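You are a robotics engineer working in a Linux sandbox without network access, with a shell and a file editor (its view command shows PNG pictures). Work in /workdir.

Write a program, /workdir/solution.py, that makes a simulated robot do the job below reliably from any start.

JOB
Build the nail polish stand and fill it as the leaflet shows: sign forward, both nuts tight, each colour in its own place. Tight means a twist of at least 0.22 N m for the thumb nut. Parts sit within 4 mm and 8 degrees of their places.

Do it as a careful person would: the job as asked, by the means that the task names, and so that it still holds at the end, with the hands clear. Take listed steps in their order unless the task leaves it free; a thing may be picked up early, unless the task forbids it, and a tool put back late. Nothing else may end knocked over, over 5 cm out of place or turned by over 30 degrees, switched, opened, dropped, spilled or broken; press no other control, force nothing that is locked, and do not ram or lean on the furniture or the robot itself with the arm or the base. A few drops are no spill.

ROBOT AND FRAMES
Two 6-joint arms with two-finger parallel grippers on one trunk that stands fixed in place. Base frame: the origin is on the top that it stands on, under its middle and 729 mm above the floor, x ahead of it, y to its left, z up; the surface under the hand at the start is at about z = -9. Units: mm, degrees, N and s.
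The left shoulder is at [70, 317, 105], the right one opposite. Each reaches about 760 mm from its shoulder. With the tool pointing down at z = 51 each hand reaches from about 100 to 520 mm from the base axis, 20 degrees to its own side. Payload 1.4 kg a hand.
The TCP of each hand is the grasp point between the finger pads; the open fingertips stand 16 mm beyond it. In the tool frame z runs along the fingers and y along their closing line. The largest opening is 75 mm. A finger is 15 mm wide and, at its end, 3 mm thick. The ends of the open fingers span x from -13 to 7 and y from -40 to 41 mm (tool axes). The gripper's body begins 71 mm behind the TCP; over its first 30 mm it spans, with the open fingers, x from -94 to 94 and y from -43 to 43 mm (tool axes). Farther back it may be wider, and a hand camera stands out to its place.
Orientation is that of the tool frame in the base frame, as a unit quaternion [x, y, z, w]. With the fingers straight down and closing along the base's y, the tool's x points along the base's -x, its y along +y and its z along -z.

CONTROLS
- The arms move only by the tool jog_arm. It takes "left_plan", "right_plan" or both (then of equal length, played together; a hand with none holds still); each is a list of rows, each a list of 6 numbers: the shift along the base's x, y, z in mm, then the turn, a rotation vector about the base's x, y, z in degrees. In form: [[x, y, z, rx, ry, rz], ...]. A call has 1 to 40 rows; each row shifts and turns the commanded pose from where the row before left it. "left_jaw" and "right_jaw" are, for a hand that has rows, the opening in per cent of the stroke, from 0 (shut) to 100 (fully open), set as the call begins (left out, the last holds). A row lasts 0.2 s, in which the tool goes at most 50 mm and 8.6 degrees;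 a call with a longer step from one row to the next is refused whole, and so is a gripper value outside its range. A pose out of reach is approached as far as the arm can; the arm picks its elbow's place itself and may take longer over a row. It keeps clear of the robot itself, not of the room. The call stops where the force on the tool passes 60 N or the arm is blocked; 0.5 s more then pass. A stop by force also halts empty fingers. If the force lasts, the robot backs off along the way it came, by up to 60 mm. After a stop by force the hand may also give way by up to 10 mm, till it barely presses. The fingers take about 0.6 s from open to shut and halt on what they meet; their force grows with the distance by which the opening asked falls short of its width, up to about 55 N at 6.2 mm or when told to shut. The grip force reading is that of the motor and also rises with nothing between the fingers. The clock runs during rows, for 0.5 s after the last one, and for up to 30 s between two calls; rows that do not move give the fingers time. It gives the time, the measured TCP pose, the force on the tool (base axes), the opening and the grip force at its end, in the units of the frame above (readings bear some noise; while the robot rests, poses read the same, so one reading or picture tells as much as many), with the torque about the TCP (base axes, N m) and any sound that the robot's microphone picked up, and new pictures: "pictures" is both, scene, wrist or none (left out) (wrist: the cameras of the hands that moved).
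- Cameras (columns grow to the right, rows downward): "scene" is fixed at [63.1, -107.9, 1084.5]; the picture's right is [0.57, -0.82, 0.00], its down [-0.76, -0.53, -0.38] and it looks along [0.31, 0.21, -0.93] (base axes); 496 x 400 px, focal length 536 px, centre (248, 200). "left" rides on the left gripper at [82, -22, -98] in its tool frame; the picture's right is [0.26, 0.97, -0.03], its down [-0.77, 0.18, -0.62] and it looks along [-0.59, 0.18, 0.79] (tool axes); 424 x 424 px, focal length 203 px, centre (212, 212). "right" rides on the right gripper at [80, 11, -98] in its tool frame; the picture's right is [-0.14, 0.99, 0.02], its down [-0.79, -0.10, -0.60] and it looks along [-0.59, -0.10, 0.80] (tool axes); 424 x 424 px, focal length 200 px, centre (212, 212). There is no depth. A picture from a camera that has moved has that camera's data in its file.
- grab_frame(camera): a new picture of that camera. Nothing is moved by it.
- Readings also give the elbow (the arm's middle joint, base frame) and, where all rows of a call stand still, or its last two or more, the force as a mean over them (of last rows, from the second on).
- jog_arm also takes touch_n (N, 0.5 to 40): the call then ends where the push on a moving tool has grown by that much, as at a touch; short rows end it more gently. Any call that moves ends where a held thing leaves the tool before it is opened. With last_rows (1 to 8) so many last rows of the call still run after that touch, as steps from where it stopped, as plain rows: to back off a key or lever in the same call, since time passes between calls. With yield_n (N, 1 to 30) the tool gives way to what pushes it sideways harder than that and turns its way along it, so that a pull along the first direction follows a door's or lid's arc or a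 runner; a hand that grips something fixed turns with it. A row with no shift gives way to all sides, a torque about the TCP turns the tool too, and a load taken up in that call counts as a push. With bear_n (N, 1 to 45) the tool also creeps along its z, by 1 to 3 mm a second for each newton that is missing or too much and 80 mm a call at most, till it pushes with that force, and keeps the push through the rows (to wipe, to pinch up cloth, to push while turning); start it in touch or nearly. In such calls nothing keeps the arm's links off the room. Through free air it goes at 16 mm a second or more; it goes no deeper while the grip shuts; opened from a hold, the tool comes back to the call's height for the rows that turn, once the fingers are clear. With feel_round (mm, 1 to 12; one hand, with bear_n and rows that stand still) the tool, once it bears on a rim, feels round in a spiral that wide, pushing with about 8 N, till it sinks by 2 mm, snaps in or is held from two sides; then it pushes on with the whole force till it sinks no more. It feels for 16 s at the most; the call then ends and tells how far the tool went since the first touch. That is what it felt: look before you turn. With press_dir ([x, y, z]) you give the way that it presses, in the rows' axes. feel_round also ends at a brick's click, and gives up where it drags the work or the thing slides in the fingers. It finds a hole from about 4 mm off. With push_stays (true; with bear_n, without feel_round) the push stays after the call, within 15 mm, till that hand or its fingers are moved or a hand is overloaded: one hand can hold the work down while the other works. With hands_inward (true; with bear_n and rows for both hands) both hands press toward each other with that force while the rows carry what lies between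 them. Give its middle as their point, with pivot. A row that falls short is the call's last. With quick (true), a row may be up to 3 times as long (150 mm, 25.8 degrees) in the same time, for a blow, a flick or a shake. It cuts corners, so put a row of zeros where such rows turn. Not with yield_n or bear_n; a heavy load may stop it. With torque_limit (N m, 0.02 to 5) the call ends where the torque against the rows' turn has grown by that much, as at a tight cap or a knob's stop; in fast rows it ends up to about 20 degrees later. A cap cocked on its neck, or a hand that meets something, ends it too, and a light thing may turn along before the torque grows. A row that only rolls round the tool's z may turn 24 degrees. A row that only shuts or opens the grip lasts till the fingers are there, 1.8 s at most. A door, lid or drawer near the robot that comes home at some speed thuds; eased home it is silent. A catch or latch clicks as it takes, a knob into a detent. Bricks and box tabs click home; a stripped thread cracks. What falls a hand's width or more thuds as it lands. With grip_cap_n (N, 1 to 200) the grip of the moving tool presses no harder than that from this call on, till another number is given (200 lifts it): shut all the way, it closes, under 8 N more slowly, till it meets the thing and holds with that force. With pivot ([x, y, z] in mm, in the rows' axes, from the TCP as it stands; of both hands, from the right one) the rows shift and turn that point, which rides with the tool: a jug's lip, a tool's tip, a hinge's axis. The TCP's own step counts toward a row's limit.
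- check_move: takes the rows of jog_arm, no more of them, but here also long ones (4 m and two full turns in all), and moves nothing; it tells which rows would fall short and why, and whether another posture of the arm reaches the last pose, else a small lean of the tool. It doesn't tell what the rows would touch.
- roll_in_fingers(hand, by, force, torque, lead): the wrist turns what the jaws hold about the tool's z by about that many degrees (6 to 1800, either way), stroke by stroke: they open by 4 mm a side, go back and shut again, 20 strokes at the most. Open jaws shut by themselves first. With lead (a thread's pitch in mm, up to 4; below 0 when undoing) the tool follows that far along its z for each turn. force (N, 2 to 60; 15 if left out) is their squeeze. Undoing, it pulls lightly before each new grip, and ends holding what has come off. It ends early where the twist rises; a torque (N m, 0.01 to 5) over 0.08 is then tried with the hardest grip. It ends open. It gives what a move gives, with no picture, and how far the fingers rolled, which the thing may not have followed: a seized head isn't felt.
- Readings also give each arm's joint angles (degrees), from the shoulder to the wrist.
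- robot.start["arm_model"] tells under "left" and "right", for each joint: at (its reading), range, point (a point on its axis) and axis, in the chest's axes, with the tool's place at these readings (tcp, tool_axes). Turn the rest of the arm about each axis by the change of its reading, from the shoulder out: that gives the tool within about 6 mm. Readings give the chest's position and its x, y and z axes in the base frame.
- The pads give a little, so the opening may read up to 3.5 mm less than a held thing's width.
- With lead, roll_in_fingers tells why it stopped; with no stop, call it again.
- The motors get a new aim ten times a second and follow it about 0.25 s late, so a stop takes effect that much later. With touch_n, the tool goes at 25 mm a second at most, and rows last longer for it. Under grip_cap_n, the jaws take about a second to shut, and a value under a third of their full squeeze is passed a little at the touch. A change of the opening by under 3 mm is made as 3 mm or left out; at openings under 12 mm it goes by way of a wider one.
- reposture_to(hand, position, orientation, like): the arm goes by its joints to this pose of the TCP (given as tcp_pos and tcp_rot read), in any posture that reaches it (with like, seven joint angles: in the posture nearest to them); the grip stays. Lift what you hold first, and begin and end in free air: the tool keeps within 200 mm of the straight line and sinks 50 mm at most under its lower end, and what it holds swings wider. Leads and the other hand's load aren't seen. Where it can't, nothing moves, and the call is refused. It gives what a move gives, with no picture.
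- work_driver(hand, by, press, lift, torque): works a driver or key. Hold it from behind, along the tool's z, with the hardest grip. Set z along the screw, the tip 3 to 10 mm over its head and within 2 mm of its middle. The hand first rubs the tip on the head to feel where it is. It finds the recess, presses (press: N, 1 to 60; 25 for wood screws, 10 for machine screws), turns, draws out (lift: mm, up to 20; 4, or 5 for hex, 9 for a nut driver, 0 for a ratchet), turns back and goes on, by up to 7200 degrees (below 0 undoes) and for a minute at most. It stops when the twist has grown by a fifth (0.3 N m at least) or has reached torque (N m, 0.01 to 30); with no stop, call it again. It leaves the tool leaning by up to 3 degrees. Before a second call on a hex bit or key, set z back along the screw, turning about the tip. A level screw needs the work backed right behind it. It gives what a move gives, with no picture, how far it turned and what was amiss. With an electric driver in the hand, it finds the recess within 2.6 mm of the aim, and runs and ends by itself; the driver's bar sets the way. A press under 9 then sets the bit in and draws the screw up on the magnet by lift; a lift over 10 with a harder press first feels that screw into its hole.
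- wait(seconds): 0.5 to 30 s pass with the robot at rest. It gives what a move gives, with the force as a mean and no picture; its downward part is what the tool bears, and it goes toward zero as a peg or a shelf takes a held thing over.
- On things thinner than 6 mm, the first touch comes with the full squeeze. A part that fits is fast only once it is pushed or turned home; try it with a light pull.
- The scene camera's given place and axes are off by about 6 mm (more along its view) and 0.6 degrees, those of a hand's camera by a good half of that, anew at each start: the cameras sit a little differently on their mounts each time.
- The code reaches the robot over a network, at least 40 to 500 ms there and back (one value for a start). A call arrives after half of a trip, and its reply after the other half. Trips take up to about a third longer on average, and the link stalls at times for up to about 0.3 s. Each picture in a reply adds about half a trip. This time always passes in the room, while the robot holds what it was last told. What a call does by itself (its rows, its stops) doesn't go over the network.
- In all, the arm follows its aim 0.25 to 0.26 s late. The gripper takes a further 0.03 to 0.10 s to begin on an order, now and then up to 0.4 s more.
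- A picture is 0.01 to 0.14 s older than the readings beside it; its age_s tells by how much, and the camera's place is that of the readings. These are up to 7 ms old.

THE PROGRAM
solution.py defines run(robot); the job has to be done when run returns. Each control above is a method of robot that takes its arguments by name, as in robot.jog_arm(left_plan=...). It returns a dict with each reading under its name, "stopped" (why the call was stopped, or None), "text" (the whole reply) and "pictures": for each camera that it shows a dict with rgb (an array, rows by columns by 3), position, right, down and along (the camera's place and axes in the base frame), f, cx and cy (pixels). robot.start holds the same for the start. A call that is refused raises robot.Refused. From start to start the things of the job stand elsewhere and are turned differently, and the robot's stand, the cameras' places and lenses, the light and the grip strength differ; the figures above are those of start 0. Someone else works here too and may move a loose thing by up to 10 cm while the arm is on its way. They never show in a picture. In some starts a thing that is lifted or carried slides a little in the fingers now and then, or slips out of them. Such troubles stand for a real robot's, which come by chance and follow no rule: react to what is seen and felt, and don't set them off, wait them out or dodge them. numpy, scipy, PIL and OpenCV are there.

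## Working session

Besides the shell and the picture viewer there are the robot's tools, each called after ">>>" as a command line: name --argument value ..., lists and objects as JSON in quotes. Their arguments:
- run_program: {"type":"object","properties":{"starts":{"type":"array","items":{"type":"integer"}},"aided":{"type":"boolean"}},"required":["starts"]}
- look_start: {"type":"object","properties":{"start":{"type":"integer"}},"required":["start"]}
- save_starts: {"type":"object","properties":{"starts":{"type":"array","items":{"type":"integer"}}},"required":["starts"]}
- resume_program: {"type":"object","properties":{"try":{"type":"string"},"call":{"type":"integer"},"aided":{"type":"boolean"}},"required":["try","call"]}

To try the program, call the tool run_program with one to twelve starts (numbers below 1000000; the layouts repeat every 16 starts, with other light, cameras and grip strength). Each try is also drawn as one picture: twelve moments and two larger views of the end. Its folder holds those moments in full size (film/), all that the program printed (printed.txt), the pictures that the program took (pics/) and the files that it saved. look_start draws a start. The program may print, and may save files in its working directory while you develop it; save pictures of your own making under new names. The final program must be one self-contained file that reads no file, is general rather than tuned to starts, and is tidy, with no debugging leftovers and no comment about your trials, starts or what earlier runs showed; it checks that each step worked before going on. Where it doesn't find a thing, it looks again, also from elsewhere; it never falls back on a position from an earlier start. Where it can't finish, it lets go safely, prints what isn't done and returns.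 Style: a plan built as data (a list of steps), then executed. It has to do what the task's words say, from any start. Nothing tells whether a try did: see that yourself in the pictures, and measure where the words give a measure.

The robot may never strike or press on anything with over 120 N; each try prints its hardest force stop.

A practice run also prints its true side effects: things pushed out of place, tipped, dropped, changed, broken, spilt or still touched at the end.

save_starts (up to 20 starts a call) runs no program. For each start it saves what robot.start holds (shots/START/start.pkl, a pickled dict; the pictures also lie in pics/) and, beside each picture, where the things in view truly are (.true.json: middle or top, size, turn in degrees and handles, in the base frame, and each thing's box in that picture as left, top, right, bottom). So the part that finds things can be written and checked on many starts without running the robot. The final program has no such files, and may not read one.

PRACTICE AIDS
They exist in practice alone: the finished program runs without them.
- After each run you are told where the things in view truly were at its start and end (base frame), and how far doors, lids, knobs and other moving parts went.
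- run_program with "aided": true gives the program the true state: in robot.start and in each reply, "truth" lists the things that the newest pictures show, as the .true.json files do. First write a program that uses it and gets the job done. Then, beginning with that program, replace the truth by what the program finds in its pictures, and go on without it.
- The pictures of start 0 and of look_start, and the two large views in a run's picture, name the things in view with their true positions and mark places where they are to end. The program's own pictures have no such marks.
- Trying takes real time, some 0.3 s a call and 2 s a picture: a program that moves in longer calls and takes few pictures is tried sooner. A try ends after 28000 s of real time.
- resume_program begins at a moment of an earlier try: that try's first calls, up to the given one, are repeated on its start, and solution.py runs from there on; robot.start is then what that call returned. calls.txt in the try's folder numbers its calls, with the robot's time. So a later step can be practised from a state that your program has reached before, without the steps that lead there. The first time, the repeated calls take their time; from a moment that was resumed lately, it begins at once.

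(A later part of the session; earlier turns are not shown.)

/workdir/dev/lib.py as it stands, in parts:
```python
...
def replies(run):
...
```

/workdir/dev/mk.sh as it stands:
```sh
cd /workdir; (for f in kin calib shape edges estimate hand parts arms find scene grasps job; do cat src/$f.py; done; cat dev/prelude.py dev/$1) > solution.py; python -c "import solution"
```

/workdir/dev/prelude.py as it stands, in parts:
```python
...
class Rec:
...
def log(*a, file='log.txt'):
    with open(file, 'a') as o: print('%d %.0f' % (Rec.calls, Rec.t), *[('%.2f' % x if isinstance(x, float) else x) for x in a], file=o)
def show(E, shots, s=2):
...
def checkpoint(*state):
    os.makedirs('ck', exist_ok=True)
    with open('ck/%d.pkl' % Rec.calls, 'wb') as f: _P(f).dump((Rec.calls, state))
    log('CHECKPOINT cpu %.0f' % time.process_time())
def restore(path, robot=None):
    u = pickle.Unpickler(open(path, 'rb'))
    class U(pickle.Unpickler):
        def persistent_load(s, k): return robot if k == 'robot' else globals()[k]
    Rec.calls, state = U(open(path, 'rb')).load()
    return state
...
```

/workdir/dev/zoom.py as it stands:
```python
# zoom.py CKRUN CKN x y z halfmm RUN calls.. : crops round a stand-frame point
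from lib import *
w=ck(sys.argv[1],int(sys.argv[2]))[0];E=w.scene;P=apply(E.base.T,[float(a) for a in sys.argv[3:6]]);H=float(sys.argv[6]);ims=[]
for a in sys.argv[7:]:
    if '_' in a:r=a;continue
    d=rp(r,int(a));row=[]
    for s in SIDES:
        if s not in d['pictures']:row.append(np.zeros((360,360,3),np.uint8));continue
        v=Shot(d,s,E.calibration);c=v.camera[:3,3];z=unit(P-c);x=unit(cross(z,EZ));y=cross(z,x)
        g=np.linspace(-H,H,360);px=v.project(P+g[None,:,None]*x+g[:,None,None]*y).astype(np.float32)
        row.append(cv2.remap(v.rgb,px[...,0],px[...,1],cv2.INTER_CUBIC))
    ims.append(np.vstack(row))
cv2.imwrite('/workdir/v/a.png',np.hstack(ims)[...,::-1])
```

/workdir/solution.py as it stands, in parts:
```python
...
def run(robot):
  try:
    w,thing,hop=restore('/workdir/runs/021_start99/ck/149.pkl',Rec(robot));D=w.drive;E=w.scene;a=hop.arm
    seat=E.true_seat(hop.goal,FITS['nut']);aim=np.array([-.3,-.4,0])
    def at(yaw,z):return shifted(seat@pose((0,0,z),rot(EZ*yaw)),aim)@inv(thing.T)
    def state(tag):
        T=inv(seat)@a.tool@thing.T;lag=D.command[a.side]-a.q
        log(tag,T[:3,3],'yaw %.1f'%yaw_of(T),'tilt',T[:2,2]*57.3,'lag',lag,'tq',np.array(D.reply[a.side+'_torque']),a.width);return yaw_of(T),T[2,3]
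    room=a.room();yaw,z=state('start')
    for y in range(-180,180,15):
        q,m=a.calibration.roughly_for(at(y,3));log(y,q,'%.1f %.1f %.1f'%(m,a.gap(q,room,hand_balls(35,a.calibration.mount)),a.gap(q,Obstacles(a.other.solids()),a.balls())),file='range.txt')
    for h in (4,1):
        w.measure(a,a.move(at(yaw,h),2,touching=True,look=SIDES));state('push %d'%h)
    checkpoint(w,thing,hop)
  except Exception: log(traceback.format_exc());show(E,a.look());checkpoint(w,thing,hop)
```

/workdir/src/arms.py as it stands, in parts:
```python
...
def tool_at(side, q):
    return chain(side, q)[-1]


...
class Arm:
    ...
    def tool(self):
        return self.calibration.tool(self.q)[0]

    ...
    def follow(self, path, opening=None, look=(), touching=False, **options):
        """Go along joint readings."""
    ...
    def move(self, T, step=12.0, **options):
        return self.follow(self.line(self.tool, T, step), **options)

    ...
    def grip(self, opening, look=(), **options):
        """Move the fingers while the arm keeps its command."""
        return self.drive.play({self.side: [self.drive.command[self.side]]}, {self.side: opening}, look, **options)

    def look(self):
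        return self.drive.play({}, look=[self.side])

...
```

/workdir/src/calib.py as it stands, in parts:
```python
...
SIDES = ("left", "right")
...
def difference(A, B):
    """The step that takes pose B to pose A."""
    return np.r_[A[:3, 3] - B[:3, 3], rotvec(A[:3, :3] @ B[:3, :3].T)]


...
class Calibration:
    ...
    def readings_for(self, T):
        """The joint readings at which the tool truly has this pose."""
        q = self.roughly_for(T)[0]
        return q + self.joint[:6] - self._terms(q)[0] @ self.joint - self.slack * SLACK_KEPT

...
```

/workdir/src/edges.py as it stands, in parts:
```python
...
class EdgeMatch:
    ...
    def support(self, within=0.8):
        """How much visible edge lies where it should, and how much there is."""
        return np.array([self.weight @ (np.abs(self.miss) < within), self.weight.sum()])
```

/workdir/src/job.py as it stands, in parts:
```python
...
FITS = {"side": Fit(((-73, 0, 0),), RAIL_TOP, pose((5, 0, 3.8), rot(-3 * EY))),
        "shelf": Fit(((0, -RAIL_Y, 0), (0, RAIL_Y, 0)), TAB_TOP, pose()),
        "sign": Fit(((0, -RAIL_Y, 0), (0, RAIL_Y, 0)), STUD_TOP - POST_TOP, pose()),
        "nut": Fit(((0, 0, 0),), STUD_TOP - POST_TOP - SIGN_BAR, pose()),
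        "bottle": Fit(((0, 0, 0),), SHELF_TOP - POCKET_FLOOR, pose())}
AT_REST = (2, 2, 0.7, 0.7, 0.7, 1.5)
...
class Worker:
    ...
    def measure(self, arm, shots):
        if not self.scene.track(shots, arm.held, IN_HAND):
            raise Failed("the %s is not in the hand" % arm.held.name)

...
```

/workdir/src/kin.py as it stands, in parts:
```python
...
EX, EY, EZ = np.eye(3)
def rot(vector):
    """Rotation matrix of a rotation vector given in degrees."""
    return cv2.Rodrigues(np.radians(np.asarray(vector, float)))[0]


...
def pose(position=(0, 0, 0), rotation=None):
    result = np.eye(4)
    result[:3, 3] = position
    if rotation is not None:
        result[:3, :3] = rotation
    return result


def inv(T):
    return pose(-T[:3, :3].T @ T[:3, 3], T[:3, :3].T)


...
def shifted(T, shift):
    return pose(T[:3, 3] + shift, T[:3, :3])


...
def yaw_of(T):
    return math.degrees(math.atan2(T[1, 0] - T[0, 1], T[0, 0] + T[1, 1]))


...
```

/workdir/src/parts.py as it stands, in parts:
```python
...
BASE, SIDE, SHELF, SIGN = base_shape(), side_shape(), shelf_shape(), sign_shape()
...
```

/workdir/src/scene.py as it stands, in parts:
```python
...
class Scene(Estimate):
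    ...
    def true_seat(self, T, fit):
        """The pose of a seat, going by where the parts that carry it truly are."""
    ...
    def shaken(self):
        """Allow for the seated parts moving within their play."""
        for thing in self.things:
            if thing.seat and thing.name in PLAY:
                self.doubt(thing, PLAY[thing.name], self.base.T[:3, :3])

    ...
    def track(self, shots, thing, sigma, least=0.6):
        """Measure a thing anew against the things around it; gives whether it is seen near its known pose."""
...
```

```bash
cd /workdir; cat > dev/e2.py <<'E'
def run(robot):
  try:
    w,thing,hop=restore('/workdir/runs/022_start99/ck/151.pkl',Rec(robot));D=w.drive;E=w.scene;a=hop.arm
    seat=E.true_seat(hop.goal,FITS['nut']);seat=shifted(hop.goal,(seat-hop.goal)[:3,3]*.6);G=hop.grip.T
    def at(yaw,z):return seat@pose((0,0,z),rot(EZ*yaw))@(inv(thing.T) if a.held else G)
    def state(tag):
        T=inv(hop.goal)@a.tool@(thing.T if a.held else inv(G));lag=D.command[a.side]-a.q
        log(tag,T[:3,3],'yaw %.1f'%yaw_of(T),'tilt',T[:2,2]*57.3,'lag',lag,'tq',np.array(D.reply[a.side+'_torque']),a.width);return yaw_of(T),T[2,3]
    def arc(y0,y1,z0,z1,**k):
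        n=int(abs(y1-y0)/7)+1
        return a.follow([a.calibration.readings_for(at(y0+(y1-y0)*t,z0+(z1-z0)*t)) for t in np.linspace(0,1,n+1)],**k)
    yaw,z=state('start')
    arc(yaw,0,z,z-1,touching=True);state('back')
    for k in range(6):
        w.measure(a,arc(0,-90,z-2,z-2.5,touching=True,look=SIDES));yaw,z=state('turned')
        thing.T,thing.holder,a.held=a.tool@thing.T,None,None
        a.move(at(yaw,z),touching=True,opening=35)
        E.shaken();E.track(arc(-90,0,z,z,look=SIDES),thing,AT_REST);state('open');z=(inv(hop.goal)@thing.T)[2,3];log('nut',(inv(hop.goal)@thing.T)[:3,3],(inv(hop.goal)@thing.T)[:2,2]*57.3)
        a.grip(0);thing.T,thing.holder,a.held=inv(a.tool)@pose(thing.T[:3,3],(a.tool@inv(G))[:3,:3]),a.side,thing;state('shut')
    checkpoint(w,thing,hop)
  except Exception: log(traceback.format_exc());show(E,a.look());checkpoint(w,thing,hop)
E
sh dev/mk.sh e2.py
```

```text
(no output)
```

>>> resume_program --try "022_start99" --call 151

```text
start 99: the program ran to its end; ended at 449 s after 7 calls; force stops 0; side effects: none; picture: runs/023_start99/film.png
truly, at the start (base frame, mm): stepped side middle [397.0, 107.0, 84.0], turned 2.0 degrees; stepped side middle [456.0, 115.0, 84.0], turned 4.0 degrees; polish shelf middle [285.0, -308.0, 18.0], turned 88.0 degrees; polish shelf middle [354.0, -331.0, 18.0], turned -97.0 degrees; polish shelf middle [433.0, -319.0, 18.0], turned 92.0 degrees; header sign middle [496.0, -296.0, 33.0], turned 100.0 degrees; display polish bottle middle [421.0, 449.0, 37.0], turned 19.0 degrees; display polish bottle middle [387.0, 262.0, 37.0], turned 64.0 degrees; display polish bottle middle [262.0, 391.0, 37.0], turned 27.0 degrees; display polish bottle middle [405.0,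 353.0, 37.0], turned 90.0 degrees; display polish bottle middle [454.0, 294.0, 37.0], turned 118.0 degrees; display polish bottle middle [180.0, 295.0, 37.0], turned 128.0 degrees; display polish bottle middle [340.0, 421.0, 37.0], turned 58.0 degrees; display polish bottle middle [317.0, 376.0, 37.0], turned 2.0 degrees; display polish bottle middle [266.0, 284.0, 37.0], turned -1.0 degrees; display polish bottle middle [460.0, 380.0, 37.0], turned 24.0 degrees
truly, at the end (base frame, mm): stepped side middle [122.0, 47.0, 98.0], turned -23.0 degrees; stepped side middle [306.0, -31.0, 100.0], turned -23.0 degrees; polish shelf middle [195.0, -41.0, 49.0], turned -23.0 degrees; polish shelf middle [211.0, -1.0, 74.0], turned 157.0 degrees; polish shelf middle [228.0, 40.0, 99.0], turned -23.0 degrees; header sign middle [240.0, 69.0, 184.0], turned 157.0 degrees; display polish bottle middle [421.0, 449.0, 37.0], turned 19.0 degrees; display polish bottle middle [387.0, 262.0, 37.0], turned 64.0 degrees; display polish bottle middle [262.0, 391.0, 37.0], turned 27.0 degrees; display polish bottle middle [405.0, 353.0, 37.0], turned 90.0 degrees; display polish bottle middle [454.0, 294.0, 37.0], turned 118.0 degrees; display polish bottle middle [180.0, 295.0, 37.0], turned 128.0 degrees; display polish bottle middle [340.0, 421.0, 37.0], turned 58.0 degrees; display polish bottle middle [317.0, 376.0, 37.0], turned 2.0 degrees; display polish bottle middle [266.0, 284.0, 37.0], turned -1.0 degrees; display polish bottle middle [460.0, 380.0, 37.0], turned 24.0 degrees
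```

```bash
cd /workdir; ls runs | tail -1; grep -v track runs/023_start99/log.txt | cut -c1-200
```

```text
023_start99
151 0 start [ 1.21 -2.09  4.75] yaw -75.0 tilt [-0.53  0.98] lag [ 0.2   1.04 -1.43  1.63  0.36 -0.1 ] tq [-0.08 -0.12  0.03] 22.60
152 432 back [-8.06  6.65  4.41] yaw -2.1 tilt [ 1.77 -1.9 ] lag [-0.01  0.45 -0.54 -1.77  1.02  1.94] tq [-0.01  0.11 -0.3 ] 22.40
153 435 turned [-6.1   7.99  3.61] yaw -89.8 tilt [ 1.23 -0.34] lag [ 0.54  0.53 -0.9  -1.04 -1.09 -1.24] tq [ 0.16 -0.06  0.03] 22.40
155 441 open [ 1.99 -0.6   7.79] yaw 0.3 tilt [-0.39  0.35] lag [-0.    0.35 -0.35  0.36  0.02  0.03] tq [-0.05  0.   -0.03] 35.40
155 441 nut [-14.04   7.6    4.94] [ 0.   -0.11]
156 443 shut [-14.04   7.6    4.94] yaw 0.6 tilt [-0.72 -0.93] lag [-0.35  0.26  0.27 -0.82 -1.02  0.33] tq [0.06 0.   0.03] 0.00
157 446 LOST nut [ 0.03 -0.01  0.01 -0.    0.01  0.  ] 0.60* 99/721 -0.12
157 446 Traceback (most recent call last):
  File "solution.py", line 1895, in run
    w.measure(a,arc(0,-90,z-2,z-2.5,touching=True,look=SIDES));yaw,z=state('turned')
    ~~~~~~~~~^^^^^^^^^^^^^^^^^^^^^^^^^^^^^^^^^^^^^^^^^^^^^^^^^
  File "solution.py", line 1768, in measure
    raise Failed("the %s is not in the hand" % arm.held.name)
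<run_path>.Failed: the nut is not in the hand

158 449 CHECKPOINT cpu 3
```

```bash
cd /workdir; cat runs/023_start99/log.txt | cut -c1-150 | head -8; tail -9 runs/023_start99/calls.txt | cut -c1-200; ls runs/023_start99/film; grep -A22 "^#152" runs/023_start99/replies.txt | cut -c1-300
```

```text
151 0 start [ 1.21 -2.09  4.75] yaw -75.0 tilt [-0.53  0.98] lag [ 0.2   1.04 -1.43  1.63  0.36 -0.1 ] tq [-0.08 -0.12  0.03] 22.60
152 432 back [-8.06  6.65  4.41] yaw -2.1 tilt [ 1.77 -1.9 ] lag [-0.01  0.45 -0.54 -1.77  1.02  1.94] tq [-0.01  0.11 -0.3 ] 22.40
153 435 track nut [ 1.62 -0.33 -1.73  0.15 -1.12 -0.06] 0.85* 156/910 0.01
153 435 turned [-6.1   7.99  3.61] yaw -89.8 tilt [ 1.23 -0.34] lag [ 0.54  0.53 -0.9  -1.04 -1.09 -1.24] tq [ 0.16 -0.06  0.03] 22.40
155 441 track nut [-7.92 -0.71  1.33 -0.17 -1.24 -0.03] 0.77* 363/1269 0.09
155 441 open [ 1.99 -0.6   7.79] yaw 0.3 tilt [-0.39  0.35] lag [-0.    0.35 -0.35  0.36  0.02  0.03] tq [-0.05  0.   -0.03] 35.40
155 441 nut [-14.04   7.6    4.94] [ 0.   -0.11]
156 443 shut [-14.04   7.6    4.94] yaw 0.6 tilt [-0.72 -0.93] lag [-0.35  0.26  0.27 -0.82 -1.02  0.33] tq [0.06 0.   0.03] 0.00
150 426.3 s jog_arm
151 428.3 s jog_arm
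152 431.5 s jog_arm
153 435.2 s jog_arm
154 437.1 s jog_arm
155 440.8 s jog_arm
156 442.7 s jog_arm
157 446.4 s jog_arm
158 448.8 s jog_arm
00_422s.png
01_422s.png
02_422s.png
03_446s.png
04_446s.png
05_446s.png
06_446s.png
07_446s.png
08_446s.png
09_449s.png
10_449s.png
11_449s.png
#152 jog_arm {'left_plan': 12}
time_s: 431.5
left_tcp_pos: [334.0, 26.5, 196.3]
left_tcp_rot: [-0.007, 0.981, 0.005, 0.195]
left_force: [-1.0, 3.6, -1.8]
left_torque: [-0.01, 0.11, -0.3]
left_width: 22.4
left_finger_force: 53.2
left_joint angles: [47.6, 21.5, 0.0, 62.0, 81.5, 106.9, 46.2]
left_elbow: [139.0, 214.0, 350.8]
right_tcp_pos: [403.6, -129.0, 320.0]
right_tcp_rot: [-0.611, 0.684, 0.162, 0.364]
right_force: [-1.8, -0.4, -1.7]
right_torque: [0.02, 0.01, 0.02]
right_width: 26.3
right_finger_force: 0.1
right_joint angles: [17.4, 10.6, 0.0, 53.8, 80.1, 57.0, -55.3]
right_elbow: [126.1, -279.2, 364.9]
left joints allow a turn about the tool's z of: [170.0, -70.0]
chest position: [0.1, -0.2, 105.1]
chest axes: [[1.0, 0.0, 0.0], [0.0, 1.0, 0.0], [0.0, 0.0, 1.0]]
#153 jog_arm {'left_plan': 15, 'right_plan': 15, 'pictures': 'wrist'}
time_s: 435.2
```

View /workdir/runs/023_start99/film.png

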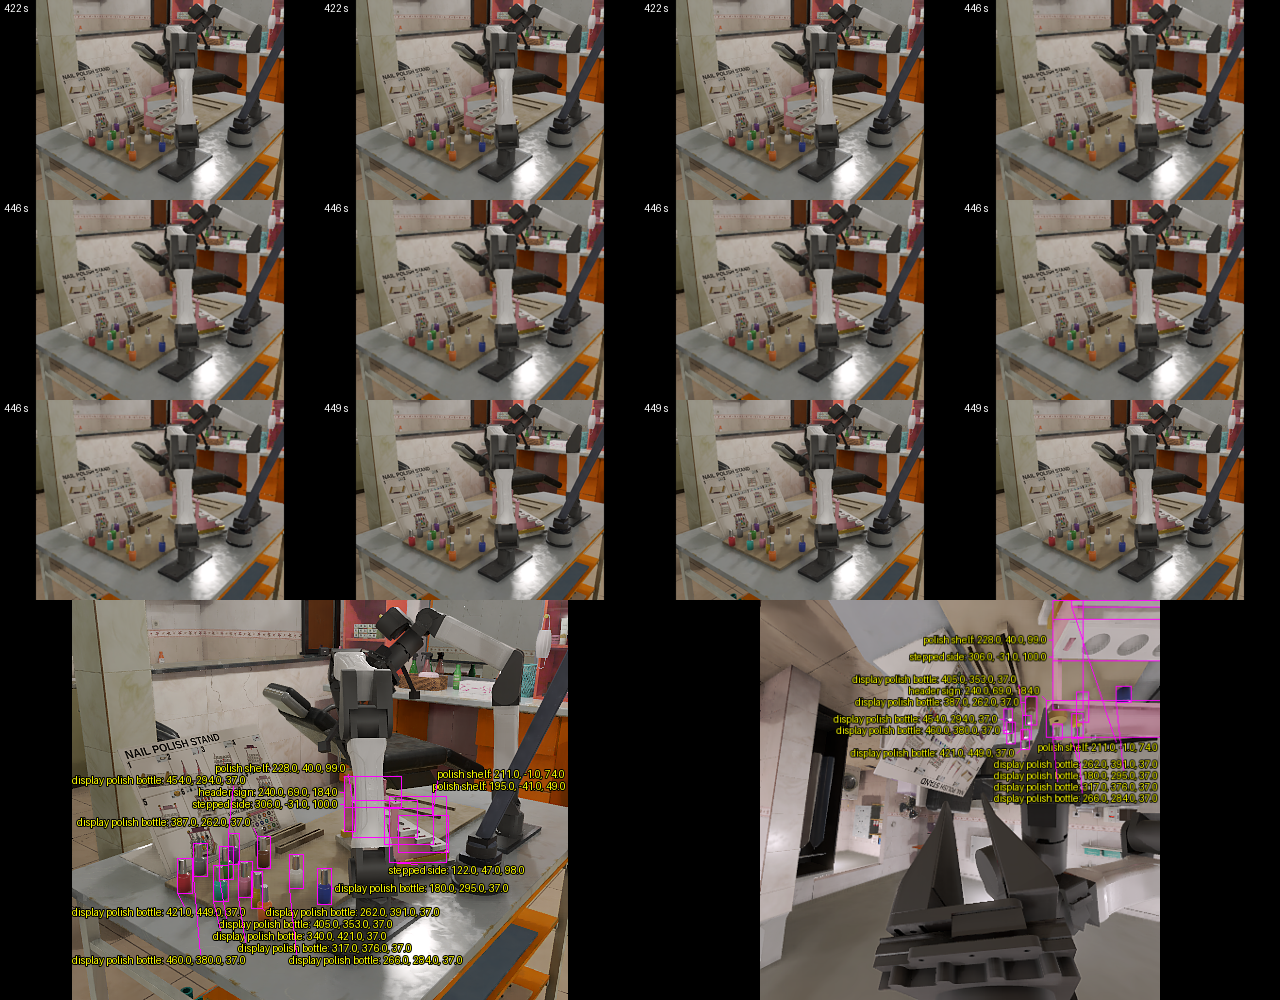

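```bash
cd /workdir
cat > dev/e2.py <<'E'
def run(robot):
  try:
    w,thing,hop=restore('/workdir/runs/022_start99/ck/151.pkl',Rec(robot));D=w.drive;E=w.scene;a=hop.arm
    seat=shifted(hop.goal,hop.goal[:3,:3]@(.7,-1.2,0));G=hop.grip.T
    def at(yaw,z):return seat@pose((0,0,z),rot(EZ*yaw))@(inv(thing.T) if a.held else G)
    def state(tag):
        T=inv(hop.goal)@a.tool@(thing.T if a.held else inv(G));lag=D.command[a.side]-a.q
        log(tag,T[:3,3],'yaw %.1f'%yaw_of(T),'tilt',T[:2,2]*57.3,'lag',lag,'tq',np.array(D.reply[a.side+'_torque']),a.width,D.reply[a.side+'_finger_force']);return yaw_of(T),T[2,3]
    def arc(y0,y1,z0,z1,**k):
        n=int(abs(y1-y0)/7)+1
        return a.follow([a.calibration.readings_for(at(y0+(y1-y0)*t,z0+(z1-z0)*t)) for t in np.linspace(0,1,n+1)],**k)
    yaw,z=state('start')
    for k in range(9):
        arc(yaw,-100,z-1,z-1.5,touching=True);yaw,z=state('turned')
        tq=D.reply[a.side+'_torque'][2]
        thing.T,thing.holder,a.held=a.tool@thing.T,None,None
        a.move(at(yaw,z),touching=True,opening=35)
        E.shaken();E.track(arc(-100,-10,z,z,look=SIDES),thing,AT_REST);yaw,_=state('open');z=(inv(hop.goal)@thing.T)[2,3];log('nut',(inv(hop.goal)@thing.T)[:3,3],(inv(hop.goal)@thing.T)[:2,2]*57.3)
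        checkpoint(w,thing,hop)
        if tq>.15:break
        a.grip(0);thing.T,thing.holder,a.held=inv(a.tool)@pose(thing.T[:3,3],(a.tool@inv(G))[:3,:3]),a.side,thing;state('shut')
  except Exception: log(traceback.format_exc());show(E,a.look());checkpoint(w,thing,hop)
E
sh dev/mk.sh e2.py
```

```text
(no output)
```

>>> resume_program --try "022_start99" --call 151

```text
start 99: the program ran to its end; ended at 517 s after 36 calls; force stops 0; side effects: ps nut0 is still touched; picture: runs/024_start99/film.png
truly, at the start (base frame, mm): stepped side middle [397.0, 107.0, 84.0], turned 2.0 degrees; stepped side middle [456.0, 115.0, 84.0], turned 4.0 degrees; polish shelf middle [285.0, -308.0, 18.0], turned 88.0 degrees; polish shelf middle [354.0, -331.0, 18.0], turned -97.0 degrees; polish shelf middle [433.0, -319.0, 18.0], turned 92.0 degrees; header sign middle [496.0, -296.0, 33.0], turned 100.0 degrees; display polish bottle middle [421.0, 449.0, 37.0], turned 19.0 degrees; display polish bottle middle [387.0, 262.0, 37.0], turned 64.0 degrees; display polish bottle middle [262.0, 391.0, 37.0], turned 27.0 degrees; display polish bottle middle [405.0, 353.0, 37.0], turned 90.0 degrees; display polish bottle middle [454.0, 294.0, 37.0], turned 118.0 degrees; display polish bottle middle [180.0, 295.0, 37.0], turned 128.0 degrees; display polish bottle middle [340.0, 421.0, 37.0], turned 58.0 degrees; display polish bottle middle [317.0, 376.0, 37.0], turned 2.0 degrees; display polish bottle middle [266.0, 284.0, 37.0], turned -1.0 degrees; display polish bottle middle [460.0, 380.0, 37.0], turned 24.0 degrees
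truly, at the end (base frame, mm): stepped side middle [272.0, 220.0, 100.0], turned -88.0 degrees; stepped side middle [280.0, 20.0, 100.0], turned -88.0 degrees; polish shelf middle [223.0, 119.0, 50.0], turned -88.0 degrees; polish shelf middle [267.0, 120.0, 75.0], turned 92.0 degrees; polish shelf middle [311.0, 121.0, 100.0], turned -88.0 degrees; header sign middle [343.0, 122.0, 185.0], turned 92.0 degrees; display polish bottle middle [421.0, 449.0, 37.0], turned 19.0 degrees; display polish bottle middle [387.0, 262.0, 37.0], turned 64.0 degrees; display polish bottle middle [262.0, 391.0, 37.0], turned 27.0 degrees; display polish bottle middle [405.0, 353.0, 37.0], turned 90.0 degrees; display polish bottle middle [454.0, 294.0, 37.0], turned 118.0 degrees; display polish bottle middle [180.0, 295.0, 37.0], turned 128.0 degrees; display polish bottle middle [340.0, 421.0, 37.0], turned 58.0 degrees; display polish bottle middle [317.0, 376.0, 37.0], turned 2.0 degrees; display polish bottle middle [266.0, 284.0, 37.0], turned -1.0 degrees; display polish bottle middle [460.0, 380.0, 37.0], turned 24.0 degrees
```

```bash
cd /workdir; grep -v "track\|CHECK" runs/024_start99/log.txt | cut -c1-170
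```

```text
151 0 start [ 1.21 -2.09  4.75] yaw -75.0 tilt [-0.53  0.98] lag [ 0.2   1.04 -1.43  1.63  0.36 -0.1 ] tq [-0.08 -0.12  0.03] 22.60 54.50
152 430 turned [ 0.77 -3.74  4.37] yaw -99.7 tilt [-0.09  0.61] lag [ 0.47  0.66 -1.39  1.5  -0.36 -1.33] tq [-0.06  0.05  0.06] 22.60 53.90
154 435 open [ 0.97 -1.27  7.53] yaw -10.1 tilt [-0.3   0.24] lag [ 0.05  0.62 -0.83  0.69  0.17  0.1 ] tq [ 0.   -0.01 -0.01] 34.60 0.00
154 435 nut [ 0.04 -0.66  4.58] [ 0.24 -0.19]
155 437 shut [ 0.04 -0.66  4.58] yaw -10.0 tilt [-0.23  0.14] lag [ 0.13  0.35 -0.32  0.3   0.1  -0.08] tq [-0.05 -0.04 -0.03] 22.60 54.90
156 441 turned [ 0.9  -0.61  4.39] yaw -99.6 tilt [0.57 0.25] lag [ 0.06  0.28 -0.39  0.3  -0.23 -1.04] tq [0.   0.18 0.06] 22.60 54.80
158 446 open [ 2.71 -1.09  6.  ] yaw -10.2 tilt [0.03 0.12] lag [-0.06  0.25 -0.32  0.56  0.31  0.4 ] tq [-0.01  0.01 -0.07] 34.60 0.10
158 446 nut [-0.6  -0.68  4.42] [ 0.42 -0.06]
159 447 shut [-0.6  -0.68  4.42] yaw -10.1 tilt [ 0.06 -0.1 ] lag [-0.03  0.17 -0.23  0.33  0.15  0.29] tq [-0.02 -0.03  0.  ] 22.60 55.30
160 451 turned [-0.13  0.48  4.04] yaw -99.5 tilt [ 0.26 -0.13] lag [ 0.13  0.48 -0.5   0.31 -0.64 -0.92] tq [ 0.01 -0.12  0.04] 22.60 54.80
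162 456 open [ 1.31 -0.22  5.19] yaw -9.9 tilt [-0.07 -0.16] lag [-0.01  0.17 -0.18  0.24  0.06  0.25] tq [-0.03  0.01 -0.03] 34.60 0.00
162 456 nut [-1.04 -0.56  4.54] [ 0.55 -0.58]
163 457 shut [-1.04 -0.56  4.54] yaw -9.7 tilt [-0.04 -0.07] lag [-0.08  0.18 -0.18  0.25  0.11  0.17] tq [ 0.01 -0.01 -0.02] 22.80 54.80
164 461 turned [-0.62  0.22  3.69] yaw -99.5 tilt [-0.12 -0.04] lag [ 0.38  1.01 -1.27  0.91 -1.03 -1.16] tq [0.04 0.2  0.07] 22.80 55.00
166 465 open [ 1.85 -1.01  3.48] yaw -9.8 tilt [-0.07  0.17] lag [-0.1   0.27 -0.47  0.63  0.15  0.25] tq [-0.06  0.01 -0.04] 34.70 0.00
166 465 nut [ 0.27 -0.42  3.78] [0.02 0.14]
167 467 shut [ 0.27 -0.42  3.78] yaw -9.8 tilt [-0.07  0.14] lag [-0.09  0.27 -0.47  0.61  0.12  0.25] tq [-0.08  0.    0.  ] 22.80 54.30
168 470 turned [-0.67 -0.61  3.99] yaw -99.2 tilt [0.29 0.82] lag [-0.01  1.17 -1.52  1.35 -0.1  -1.32] tq [0.08 0.33 0.04] 22.80 55.50
170 476 open [1.25 0.46 4.34] yaw -10.1 tilt [0.02 0.06] lag [-0.2   0.54 -0.81  0.7   0.23  0.54] tq [-0.01  0.01  0.02] 34.70 0.10
170 476 nut [-0.5  -0.2   3.95] [0.45 0.13]
171 477 shut [-0.5  -0.2   3.95] yaw -10.0 tilt [-0.19  0.04] lag [-0.03  0.59 -0.85  0.76 -0.03  0.32] tq [ 0.    0.08 -0.02] 22.80 54.50
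172 481 turned [-0.95 -0.61  3.33] yaw -99.7 tilt [-0.11  0.17] lag [ 0.26  1.14 -1.51  1.19 -0.75 -0.89] tq [0.05 0.26 0.06] 22.80 55.10
174 485 open [ 0.74 -1.11  4.07] yaw -9.9 tilt [-0.11  0.34] lag [-0.14  0.7  -1.02  0.94  0.3   0.32] tq [ 0.    0.   -0.04] 34.70 0.10
174 485 nut [ 0.01 -0.34  3.63] [0.32 0.5 ]
175 487 shut [ 0.01 -0.34  3.63] yaw -9.8 tilt [-0.15  0.19] lag [-0.07  0.49 -0.64  0.64  0.12  0.19] tq [-0.05  0.02  0.  ] 22.80 54.90
176 490 turned [-0.17 -0.34  3.39] yaw -99.1 tilt [0.25 0.51] lag [-0.03  1.28 -1.63  1.41 -0.3  -1.3 ] tq [0.08 0.41 0.09] 22.80 55.20
178 495 open [ 1.41 -2.05  3.62] yaw -10.1 tilt [-0.24  0.21] lag [-0.    0.68 -1.09  1.25  0.18  0.44] tq [-0.03  0.02 -0.05] 34.80 0.10
178 495 nut [-0.02 -0.45  3.51] [0.37 0.26]
179 497 shut [-0.02 -0.45  3.51] yaw -10.0 tilt [-0.18  0.14] lag [-0.02  0.68 -0.98  1.02  0.14  0.34] tq [-0.07 -0.05 -0.01] 23.00 55.00
180 500 turned [-0.48 -0.49  3.12] yaw -99.2 tilt [0.51 0.4 ] lag [ 0.02  1.   -1.31  1.23 -0.22 -1.21] tq [0.02 0.23 0.07] 22.90 54.60
182 505 open [ 0.5  -0.42  3.34] yaw -9.8 tilt [ 0.31 -0.2 ] lag [-0.04  0.31 -0.42  0.42  0.23  0.28] tq [ 0.02 -0.01 -0.04] 34.80 0.10
182 505 nut [-1.14 -0.44  3.58] [ 0.74 -0.21]
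183 507 shut [-1.14 -0.44  3.58] yaw -9.6 tilt [ 0.17 -0.26] lag [ 0.03  0.32 -0.41  0.41  0.02  0.1 ] tq [ 0.    0.04 -0.07] 23.00 54.90
184 510 turned [-0.08  1.39  2.95] yaw -99.5 tilt [-0.07  0.15] lag [ 0.06  1.3  -1.74  1.18 -0.7  -0.82] tq [0.06 0.18 0.04] 23.00 55.30
186 515 open [ 0.83 -0.74  2.79] yaw -9.7 tilt [0.02 0.14] lag [-0.06  0.58 -0.93  0.79  0.26  0.12] tq [-0.07 -0.03 -0.03] 35.00 0.00
186 515 nut [-0.33 -0.43  3.21] [0.32 0.07]
187 517 shut [-0.33 -0.43  3.21] yaw -9.8 tilt [0.01 0.08] lag [-0.05  0.59 -0.93  0.77  0.24  0.23] tq [-0.06  0.   -0.02] 23.00 54.90
```

```bash
cd /workdir
cat > dev/e2.py <<'E'
def run(robot):
  try:
    w,thing,hop=restore('/workdir/runs/024_start99/ck/186.pkl',Rec(robot));D=w.drive;E=w.scene;a=hop.arm
    seat=shifted(hop.goal,hop.goal[:3,:3]@(-.3,-.4,0));G=hop.grip.T
    def at(yaw,z):return seat@pose((0,0,z),rot(EZ*yaw))@G
    def state(tag):
        T=inv(hop.goal)@a.tool@inv(G);lag=D.command[a.side]-a.q
        log(tag,T[:3,3],'yaw %.1f'%yaw_of(T),'lag',lag,'tq',np.array(D.reply[a.side+'_torque']),a.width,D.reply[a.side+'_finger_force']);return yaw_of(T),T[2,3]
    def arc(y0,y1,z0,z1,first,**k):
        n=int(abs(y1-y0)/8)+1
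        return a.follow([a.calibration.readings_for(at(y0+(y1-y0)*t,z0+(z1-z0)*t)) for t in [0]*first+list(np.linspace(0,1,n+1))],**k)
    z=3.2
    for k in range(24):
        arc(-10,-100,z,z-.5,6,touching=True,opening=0,grip_cap_n=8);state('turned');z-=.2
        tq=D.reply[a.side+'_torque'][2]
        shots=arc(-100,-10,z,z,2,opening=35,look=[a.side]*int(k%3==2 or tq>.13))
        if shots:
            E.shaken();E.track(shots,thing,AT_REST);z=(inv(hop.goal)@thing.T)[2,3];log('nut',(inv(hop.goal)@thing.T)[:3,3],E.support[E.base])
        checkpoint(w,thing,hop)
        if tq>.13:break
  except Exception: log(traceback.format_exc());show(E,a.look());checkpoint(w,thing,hop)
E
sh dev/mk.sh e2.py
```

```text
(no output)
```

>>> resume_program --try "024_start99" --call 186

```text
start 99: the program ran to its end; ended at 679 s after 40 calls; force stops 0; side effects: ps nut0 is still touched; picture: runs/025_start99/film.png
truly, at the start (base frame, mm): stepped side middle [397.0, 107.0, 84.0], turned 2.0 degrees; stepped side middle [456.0, 115.0, 84.0], turned 4.0 degrees; polish shelf middle [285.0, -308.0, 18.0], turned 88.0 degrees; polish shelf middle [354.0, -331.0, 18.0], turned -97.0 degrees; polish shelf middle [433.0, -319.0, 18.0], turned 92.0 degrees; header sign middle [496.0, -296.0, 33.0], turned 100.0 degrees; display polish bottle middle [421.0, 449.0, 37.0], turned 19.0 degrees; display polish bottle middle [387.0, 262.0, 37.0], turned 64.0 degrees; display polish bottle middle [262.0, 391.0, 37.0], turned 27.0 degrees; display polish bottle middle [405.0, 353.0, 37.0], turned 90.0 degrees; display polish bottle middle [454.0, 294.0, 37.0], turned 118.0 degrees; display polish bottle middle [180.0, 295.0, 37.0], turned 128.0 degrees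; display polish bottle middle [340.0, 421.0, 37.0], turned 58.0 degrees; display polish bottle middle [317.0, 376.0, 37.0], turned 2.0 degrees; display polish bottle middle [266.0, 284.0, 37.0], turned -1.0 degrees; display polish bottle middle [460.0, 380.0, 37.0], turned 24.0 degrees
truly, at the end (base frame, mm): stepped side middle [272.0, 220.0, 100.0], turned -88.0 degrees; stepped side middle [279.0, 20.0, 100.0], turned -88.0 degrees; polish shelf middle [223.0, 119.0, 50.0], turned -88.0 degrees; polish shelf middle [267.0, 120.0, 75.0], turned 92.0 degrees; polish shelf middle [310.0, 121.0, 100.0], turned -88.0 degrees; header sign middle [343.0, 121.0, 185.0], turned 92.0 degrees; display polish bottle middle [421.0, 449.0, 37.0], turned 19.0 degrees; display polish bottle middle [387.0, 262.0, 37.0], turned 64.0 degrees; display polish bottle middle [262.0, 391.0, 37.0], turned 27.0 degrees; display polish bottle middle [405.0, 353.0, 37.0], turned 90.0 degrees; display polish bottle middle [454.0, 294.0, 37.0], turned 118.0 degrees; display polish bottle middle [180.0, 295.0, 37.0], turned 128.0 degrees; display polish bottle middle [340.0, 421.0, 37.0], turned 58.0 degrees; display polish bottle middle [317.0, 376.0, 37.0], turned 2.0 degrees; display polish bottle middle [266.0, 284.0, 37.0], turned -1.0 degrees; display polish bottle middle [460.0, 380.0, 37.0], turned 24.0 degrees
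```

```bash
cd /workdir; grep -v "CHECK" runs/025_start99/log.txt | cut -c1-170
```

```text
187 520 turned [ 0.09 -0.44  2.39] yaw -99.8 lag [ 0.22  0.99 -1.63  1.58 -0.64 -0.8 ] tq [-0.03  0.03  0.08] 23.70 8.60
189 528 turned [-0.02  0.31  2.51] yaw -99.5 lag [ 0.13  1.35 -2.26  1.99 -0.56 -0.88] tq [0.04 0.08 0.07] 23.50 10.50
191 536 turned [0.28 0.48 1.43] yaw -99.7 lag [ 0.36  1.34 -2.28  1.93 -0.89 -0.8 ] tq [0.   0.05 0.06] 23.70 7.50
192 540 track nut [-1.15 -0.01 -0.22  0.39  0.33 -0.02] 0.81* 522/574 0.11
192 540 nut [-1.48 -0.39  2.99] [14. 14.]
193 545 turned [0.51 0.13 2.31] yaw -99.7 lag [ 0.24  1.08 -1.71  1.49 -0.8  -0.9 ] tq [0.03 0.02 0.08] 23.70 5.40
195 553 turned [ 0.23 -0.21  2.85] yaw -99.5 lag [ 0.29  1.28 -1.97  1.73 -0.72 -1.  ] tq [0.03 0.05 0.04] 23.40 6.90
197 561 turned [0.54 0.51 0.24] yaw -99.6 lag [ 0.29  1.01 -2.07  1.74 -0.81 -0.93] tq [0.03 0.04 0.07] 23.50 6.70
198 565 track nut [-0.11  0.35 -0.53 -0.36 -0.06  0.02] 0.84* 513/571 0.10
198 565 nut [-1.58 -0.04  2.46] [12. 13.]
199 570 turned [ 0.43 -0.23  2.2 ] yaw -99.8 lag [ 0.22  1.14 -1.71  1.61 -0.71 -0.68] tq [ 0.02 -0.02  0.05] 23.50 7.40
201 578 turned [ 0.68  0.78 -0.52] yaw -100.0 lag [ 0.31  0.46 -1.27  1.04 -0.97 -0.53] tq [ 0.02 -0.11  0.05] 23.40 5.20
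203 586 turned [ 0.33  1.02 -1.24] yaw -99.5 lag [ 0.33  1.08 -2.3   1.88 -1.01 -1.2 ] tq [-0.01  0.04  0.04] 23.40 5.80
204 590 track nut [-0.79 -0.21 -0.24  0.32  0.35 -0.02] 0.85* 508/565 0.06
204 590 nut [-2.38 -0.22  2.23] [13. 14.]
205 594 turned [ 0.09 -0.47  0.43] yaw -99.8 lag [ 0.4   0.89 -1.85  1.72 -0.83 -1.06] tq [-0.02  0.07  0.02] 23.30 6.50
207 603 turned [ 0.03  0.79 -0.53] yaw -99.6 lag [ 0.38  1.01 -2.19  1.85 -0.9  -1.1 ] tq [ 0.   -0.02  0.03] 23.10 5.80
209 611 turned [ 0.18 -0.12  1.58] yaw -99.6 lag [ 0.35  0.93 -1.7   1.65 -0.72 -1.08] tq [-0.05 -0.08  0.05] 23.10 6.60
210 615 track nut [ 0.13  0.1  -0.76 -0.2   0.13  0.02] 0.87* 526/568 0.09
210 615 nut [-2.25 -0.12  1.46] [12. 14.]
211 619 turned [ 0.29 -0.08  0.72] yaw -99.6 lag [ 0.24  1.18 -2.15  2.   -0.62 -1.03] tq [0.   0.02 0.07] 23.10 5.60
213 628 turned [0.48 0.39 0.44] yaw -99.5 lag [ 0.26  0.9  -1.85  1.84 -0.73 -1.09] tq [-0.01 -0.11  0.04] 23.00 6.40
215 636 turned [ 0.24 -1.72  1.38] yaw -99.8 lag [ 0.45  1.04 -1.91  2.22 -0.61 -1.01] tq [0.02 0.05 0.04] 22.90 7.00
216 640 track nut [-0.65 -0.01 -0.24 -0.1   0.2   0.01] 0.85* 511/566 0.10
216 640 nut [-2.89 -0.1   1.22] [13. 14.]
217 644 turned [ 0.33  0.57 -1.67] yaw -99.4 lag [ 0.42  0.9  -2.3   2.22 -1.16 -1.18] tq [0.02 0.09 0.04] 23.00 6.50
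219 652 turned [0.23 0.27 0.36] yaw -99.2 lag [ 0.49  0.77 -1.69  1.85 -1.1  -1.57] tq [ 0.01 -0.02  0.13] 23.00 6.80
221 661 turned [0.81 0.36 0.71] yaw -99.6 lag [ 0.34  0.75 -1.67  1.77 -0.92 -1.06] tq [ 0.02 -0.06  0.  ] 23.70 5.00
222 665 track nut [ 0.42 -0.18 -0.53 -0.07 -0.03  0.  ] 0.86* 522/565 0.04
222 665 nut [-2.48 -0.3   0.69] [13. 13.]
223 670 turned [ 0.63  2.32 -0.54] yaw -98.9 lag [ 0.31  0.99 -2.1   1.81 -1.31 -1.61] tq [ 0.04 -0.14  0.12] 24.30 8.90
225 678    >> stopped in row 17 (left hand): the held thing left the tool; the commanded pose is now the measured one
225 678 Traceback (most recent call last):
  File "solution.py", line 1894, in run
    arc(-10,-100,z,z-.5,6,touching=True,opening=0,grip_cap_n=8);state('turned');z-=.2
    ~~~^^^^^^^^^^^^^^^^^^^^^^^^^^^^^^^^^^^^^^^^^^^^^^^^^^^^^^^^
  File "solution.py", line 1891, in arc
    return a.follow([a.calibration.readings_for(at(y0+(y1-y0)*t,z0+(z1-z0)*t)) for t in [0]*first+list(np.linspace(0,1,n+1))],**k)
           ~~~~~~~~^^^^^^^^^^^^^^^^^^^^^^^^^^^^^^^^^^^^^^^^^^^^^^^^^^^^^^^^^^^^^^^^^^^^^^^^^^^^^^^^^^^^^^^^^^^^^^^^^^^^^^^^^^^^^^^
  File "solution.py", line 1145, in follow
    shots = self.drive.play({self.side: commands}, None if opening is None else {self.side: opening}, look, **options)
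  File "solution.py", line 1044, in play
    raise Failed(self.reply["stopped"])
<run_path>.Failed: stopped in row 17 (left hand): the held thing left the tool; the commanded pose is now the measured one
```

```bash
cd /workdir/dev; sed -n 36,55p ../src/calib.py; cat > n3.py <<'E'
from lib import *
for r in ('020_start99','021_start99','024_start99','025_start99'):
    R=replies(r)
    try:L=open(f'/workdir/runs/{r}/friction.txt').read().split('\n')[:-1]
    except Exception:continue
    for l in L[::2]:
        p=l.split();n=int(p[0]);s='left' if p[3]=='l' else 'right';v=np.array(p[4:],float).reshape(-1,6);q,lag=v[:2]
        T=tool_at(s,q);print(r[:3],n,s[0],lag,difference(tool_at(s,q+lag),T),R[n][s+'_force'],R[n][s+'_torque'])
E
python n3.py; grep -A4 "^#219\|^#217" ../runs/025_start99/replies.txt | grep force
```

```text
    return J


def read_pose(reply, side):
    return pose(reply[side + "_tcp_pos"], Rotation.from_quat(reply[side + "_tcp_rot"]).as_matrix())


def read_joints(reply, side):
    """The joint angles that best agree with their own readings and with the tool's."""
    q = (np.delete(reply[side + "_joint angles"], 2) - JOINT_ZERO) * JOINT_SIGN[side]
    T = chain(side, q)[-1]
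    J = np.array([difference(chain(side, q + turn)[-1], T) for turn in np.eye(6)]).T * READING_WEIGHTS[:, None]
    return q + np.linalg.solve(J.T @ J + np.eye(6), J.T @ (difference(read_pose(reply, side), T) * READING_WEIGHTS))


def camera_pose(picture):
    U, _, V = np.linalg.svd(np.array([picture["right"], picture["down"], picture["along"]], float).T)
    return pose(picture["position"], U @ V)


020 127 l [-0.17  0.42 -1.04 -0.21 -0.21  0.02] [ 3.51  0.61  4.65  0.26 -0.81 -0.28] [0.3, -0.8, -3.1] [-0.05, 0.04, 0.06]
020 129 l [-0.07  0.91  0.38 -0.29  0.34  0.16] [-0.41  1.26 -9.25  0.98  0.3   0.23] [-0.4, 0.3, 0.3] [0.03, 0.05, -0.02]
020 131 l [-0.1   0.82  0.17 -0.03  0.14  0.11] [-1.38  1.37 -7.57  0.87  0.41  0.06] [1.9, -1.3, 0.7] [0.01, 0.03, -0.04]
020 134 l [-0.05 -1.25 -0.78  0.48  0.25  0.03] [ 1.7  -2.43 13.94 -1.24 -0.95  0.09] [-0.3, -0.4, -1.6] [-0.01, -0.04, 0.02]
021 137 l [ 0.06 -0.96 -1.28  0.88  0.01 -0.06] [ 2.06 -2.44 13.84 -1.16 -0.7   0.01] [-1.0, -0.1, -1.4] [-0.06, -0.02, -0.01]
021 139 l [ 0.04 -0.97 -1.2   1.06 -0.02 -0.1 ] [ 0.98 -1.   13.29 -0.95 -0.57 -0.06] [-0.1, 0.4, -1.9] [-0.01, -0.01, 0.01]
021 141 l [ 0.15 -0.84 -1.6   1.28 -0.15 -0.27] [ 1.53 -0.58 14.18 -1.01 -0.56 -0.16] [1.0, 0.1, -2.1] [-0.04, -0.01, 0.04]
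021 143 l [ 0.62 -0.46 -0.46  1.17 -0.74 -0.96] [-1.34  4.79  4.37 -0.23  0.25 -0.52] [1.7, -1.9, 0.6] [-0.01, -0.01, 0.05]
021 146 l [ 0.01 -0.71 -0.42  0.17  0.11 -0.14] [-0.3   0.91  6.57 -0.54 -0.85 -0.08] [2.0, -0.4, 2.5] [0.0, 0.01, -0.03]
024 154 l [ 0.05  0.62 -0.83  0.69  0.17  0.1 ] [ 0.85  0.23 -0.47  0.42  0.22  0.2 ] [-3.4, 3.7, -3.8] [0.0, -0.01, -0.01]
024 162 l [-0.01  0.17 -0.18  0.24  0.06  0.25] [-0.1   0.05 -0.41  0.1   0.13  0.24] [-1.4, 2.0, -1.6] [-0.03, 0.01, -0.03]
024 170 l [-0.2   0.54 -0.81  0.7   0.23  0.54] [-0.42 -1.06 -0.    0.23  0.17  0.37] [-1.7, 2.1, -1.3] [-0.01, 0.01, 0.02]
024 178 l [-0.    0.68 -1.09  1.25  0.18  0.44] [-0.42  0.85 -0.04  0.54  0.47  0.46] [-0.5, 1.4, -1.5] [-0.03, 0.02, -0.05]
024 186 l [-0.06  0.58 -0.93  0.79  0.26  0.12] [ 0.38 -0.01  0.27  0.44  0.13  0.14] [-1.6, 2.8, -1.9] [-0.07, -0.03, -0.03]
025 188 l [-0.13  0.45 -0.88  0.85  0.26  0.44] [-0.39 -0.16  0.83  0.28  0.13  0.36] [-2.2, 3.9, -3.3] [-0.05, -0.02, -0.06]
025 192 l [ 0.03  0.56 -0.84  0.55  0.13  0.09] [ 1.04 -0.34  0.14  0.24  0.1   0.16] [-2.4, 3.8, -3.2] [-0.01, -0.02, -0.01]
025 196 l [ 0.19  0.39 -0.62  0.64 -0.06  0.04] [ 0.58  1.03 -0.02  0.25  0.32  0.21] [1.0, -0.1, 1.0] [0.02, 0.02, -0.04]
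025 200 l [ 0.08  0.42 -0.67  0.73  0.01  0.05] [ 0.06  0.75 -0.02  0.34  0.32  0.13] [1.0, -1.7, 0.3] [0.05, 0.02, -0.08]
025 204 l [ 0.19  0.17 -0.57  0.5  -0.09 -0.03] [0.6  0.93 1.31 0.03 0.13 0.13] [-1.7, 3.3, -1.3] [-0.06, 0.03, -0.01]
025 208 l [ 0.2   0.09 -0.45  0.48 -0.19  0.07] [ 0.17  0.98  1.2  -0.06  0.22  0.2 ] [-1.7, 4.1, -3.3] [-0.04, -0.01, -0.05]
025 212 l [ 0.15  0.37 -0.95  1.15 -0.1   0.03] [-0.52  1.63  1.33  0.34  0.46  0.14] [-1.9, 4.0, -2.0] [-0.06, 0.01, -0.05]
025 216 l [ 0.18 -0.04 -0.34  0.61 -0.    0.23] [-0.26  1.93  1.44  0.07  0.17  0.39] [-1.0, 1.9, -2.6] [-0.04, 0.01, -0.03]
025 220 l [ 0.15  0.63 -1.57  1.56 -0.08 -0.1 ] [-0.16  1.45  2.42  0.45  0.47  0.03] [0.0, 0.2, -0.7] [-0.05, 0.02, -0.04]
025 224 l [ 0.37  0.34 -1.14  1.09 -0.27 -0.36] [ 0.74  2.13  2.5   0.2   0.36 -0.05] [1.1, -0.6, 0.6] [0.0, 0.04, -0.02]
left_force: [-1.2, 1.3, 0.2]
left_force: [-3.5, 2.1, -1.0]
```

```bash
cd /workdir/dev; grep -A8 "^#225" ../runs/025_start99/replies.txt | grep "width\|finger"; python zoom.py 025_99 222 67 -100 160 22 025_99 192 216 222 226
```

```text
left_width: 23.9
left_finger_force: 8.4
```

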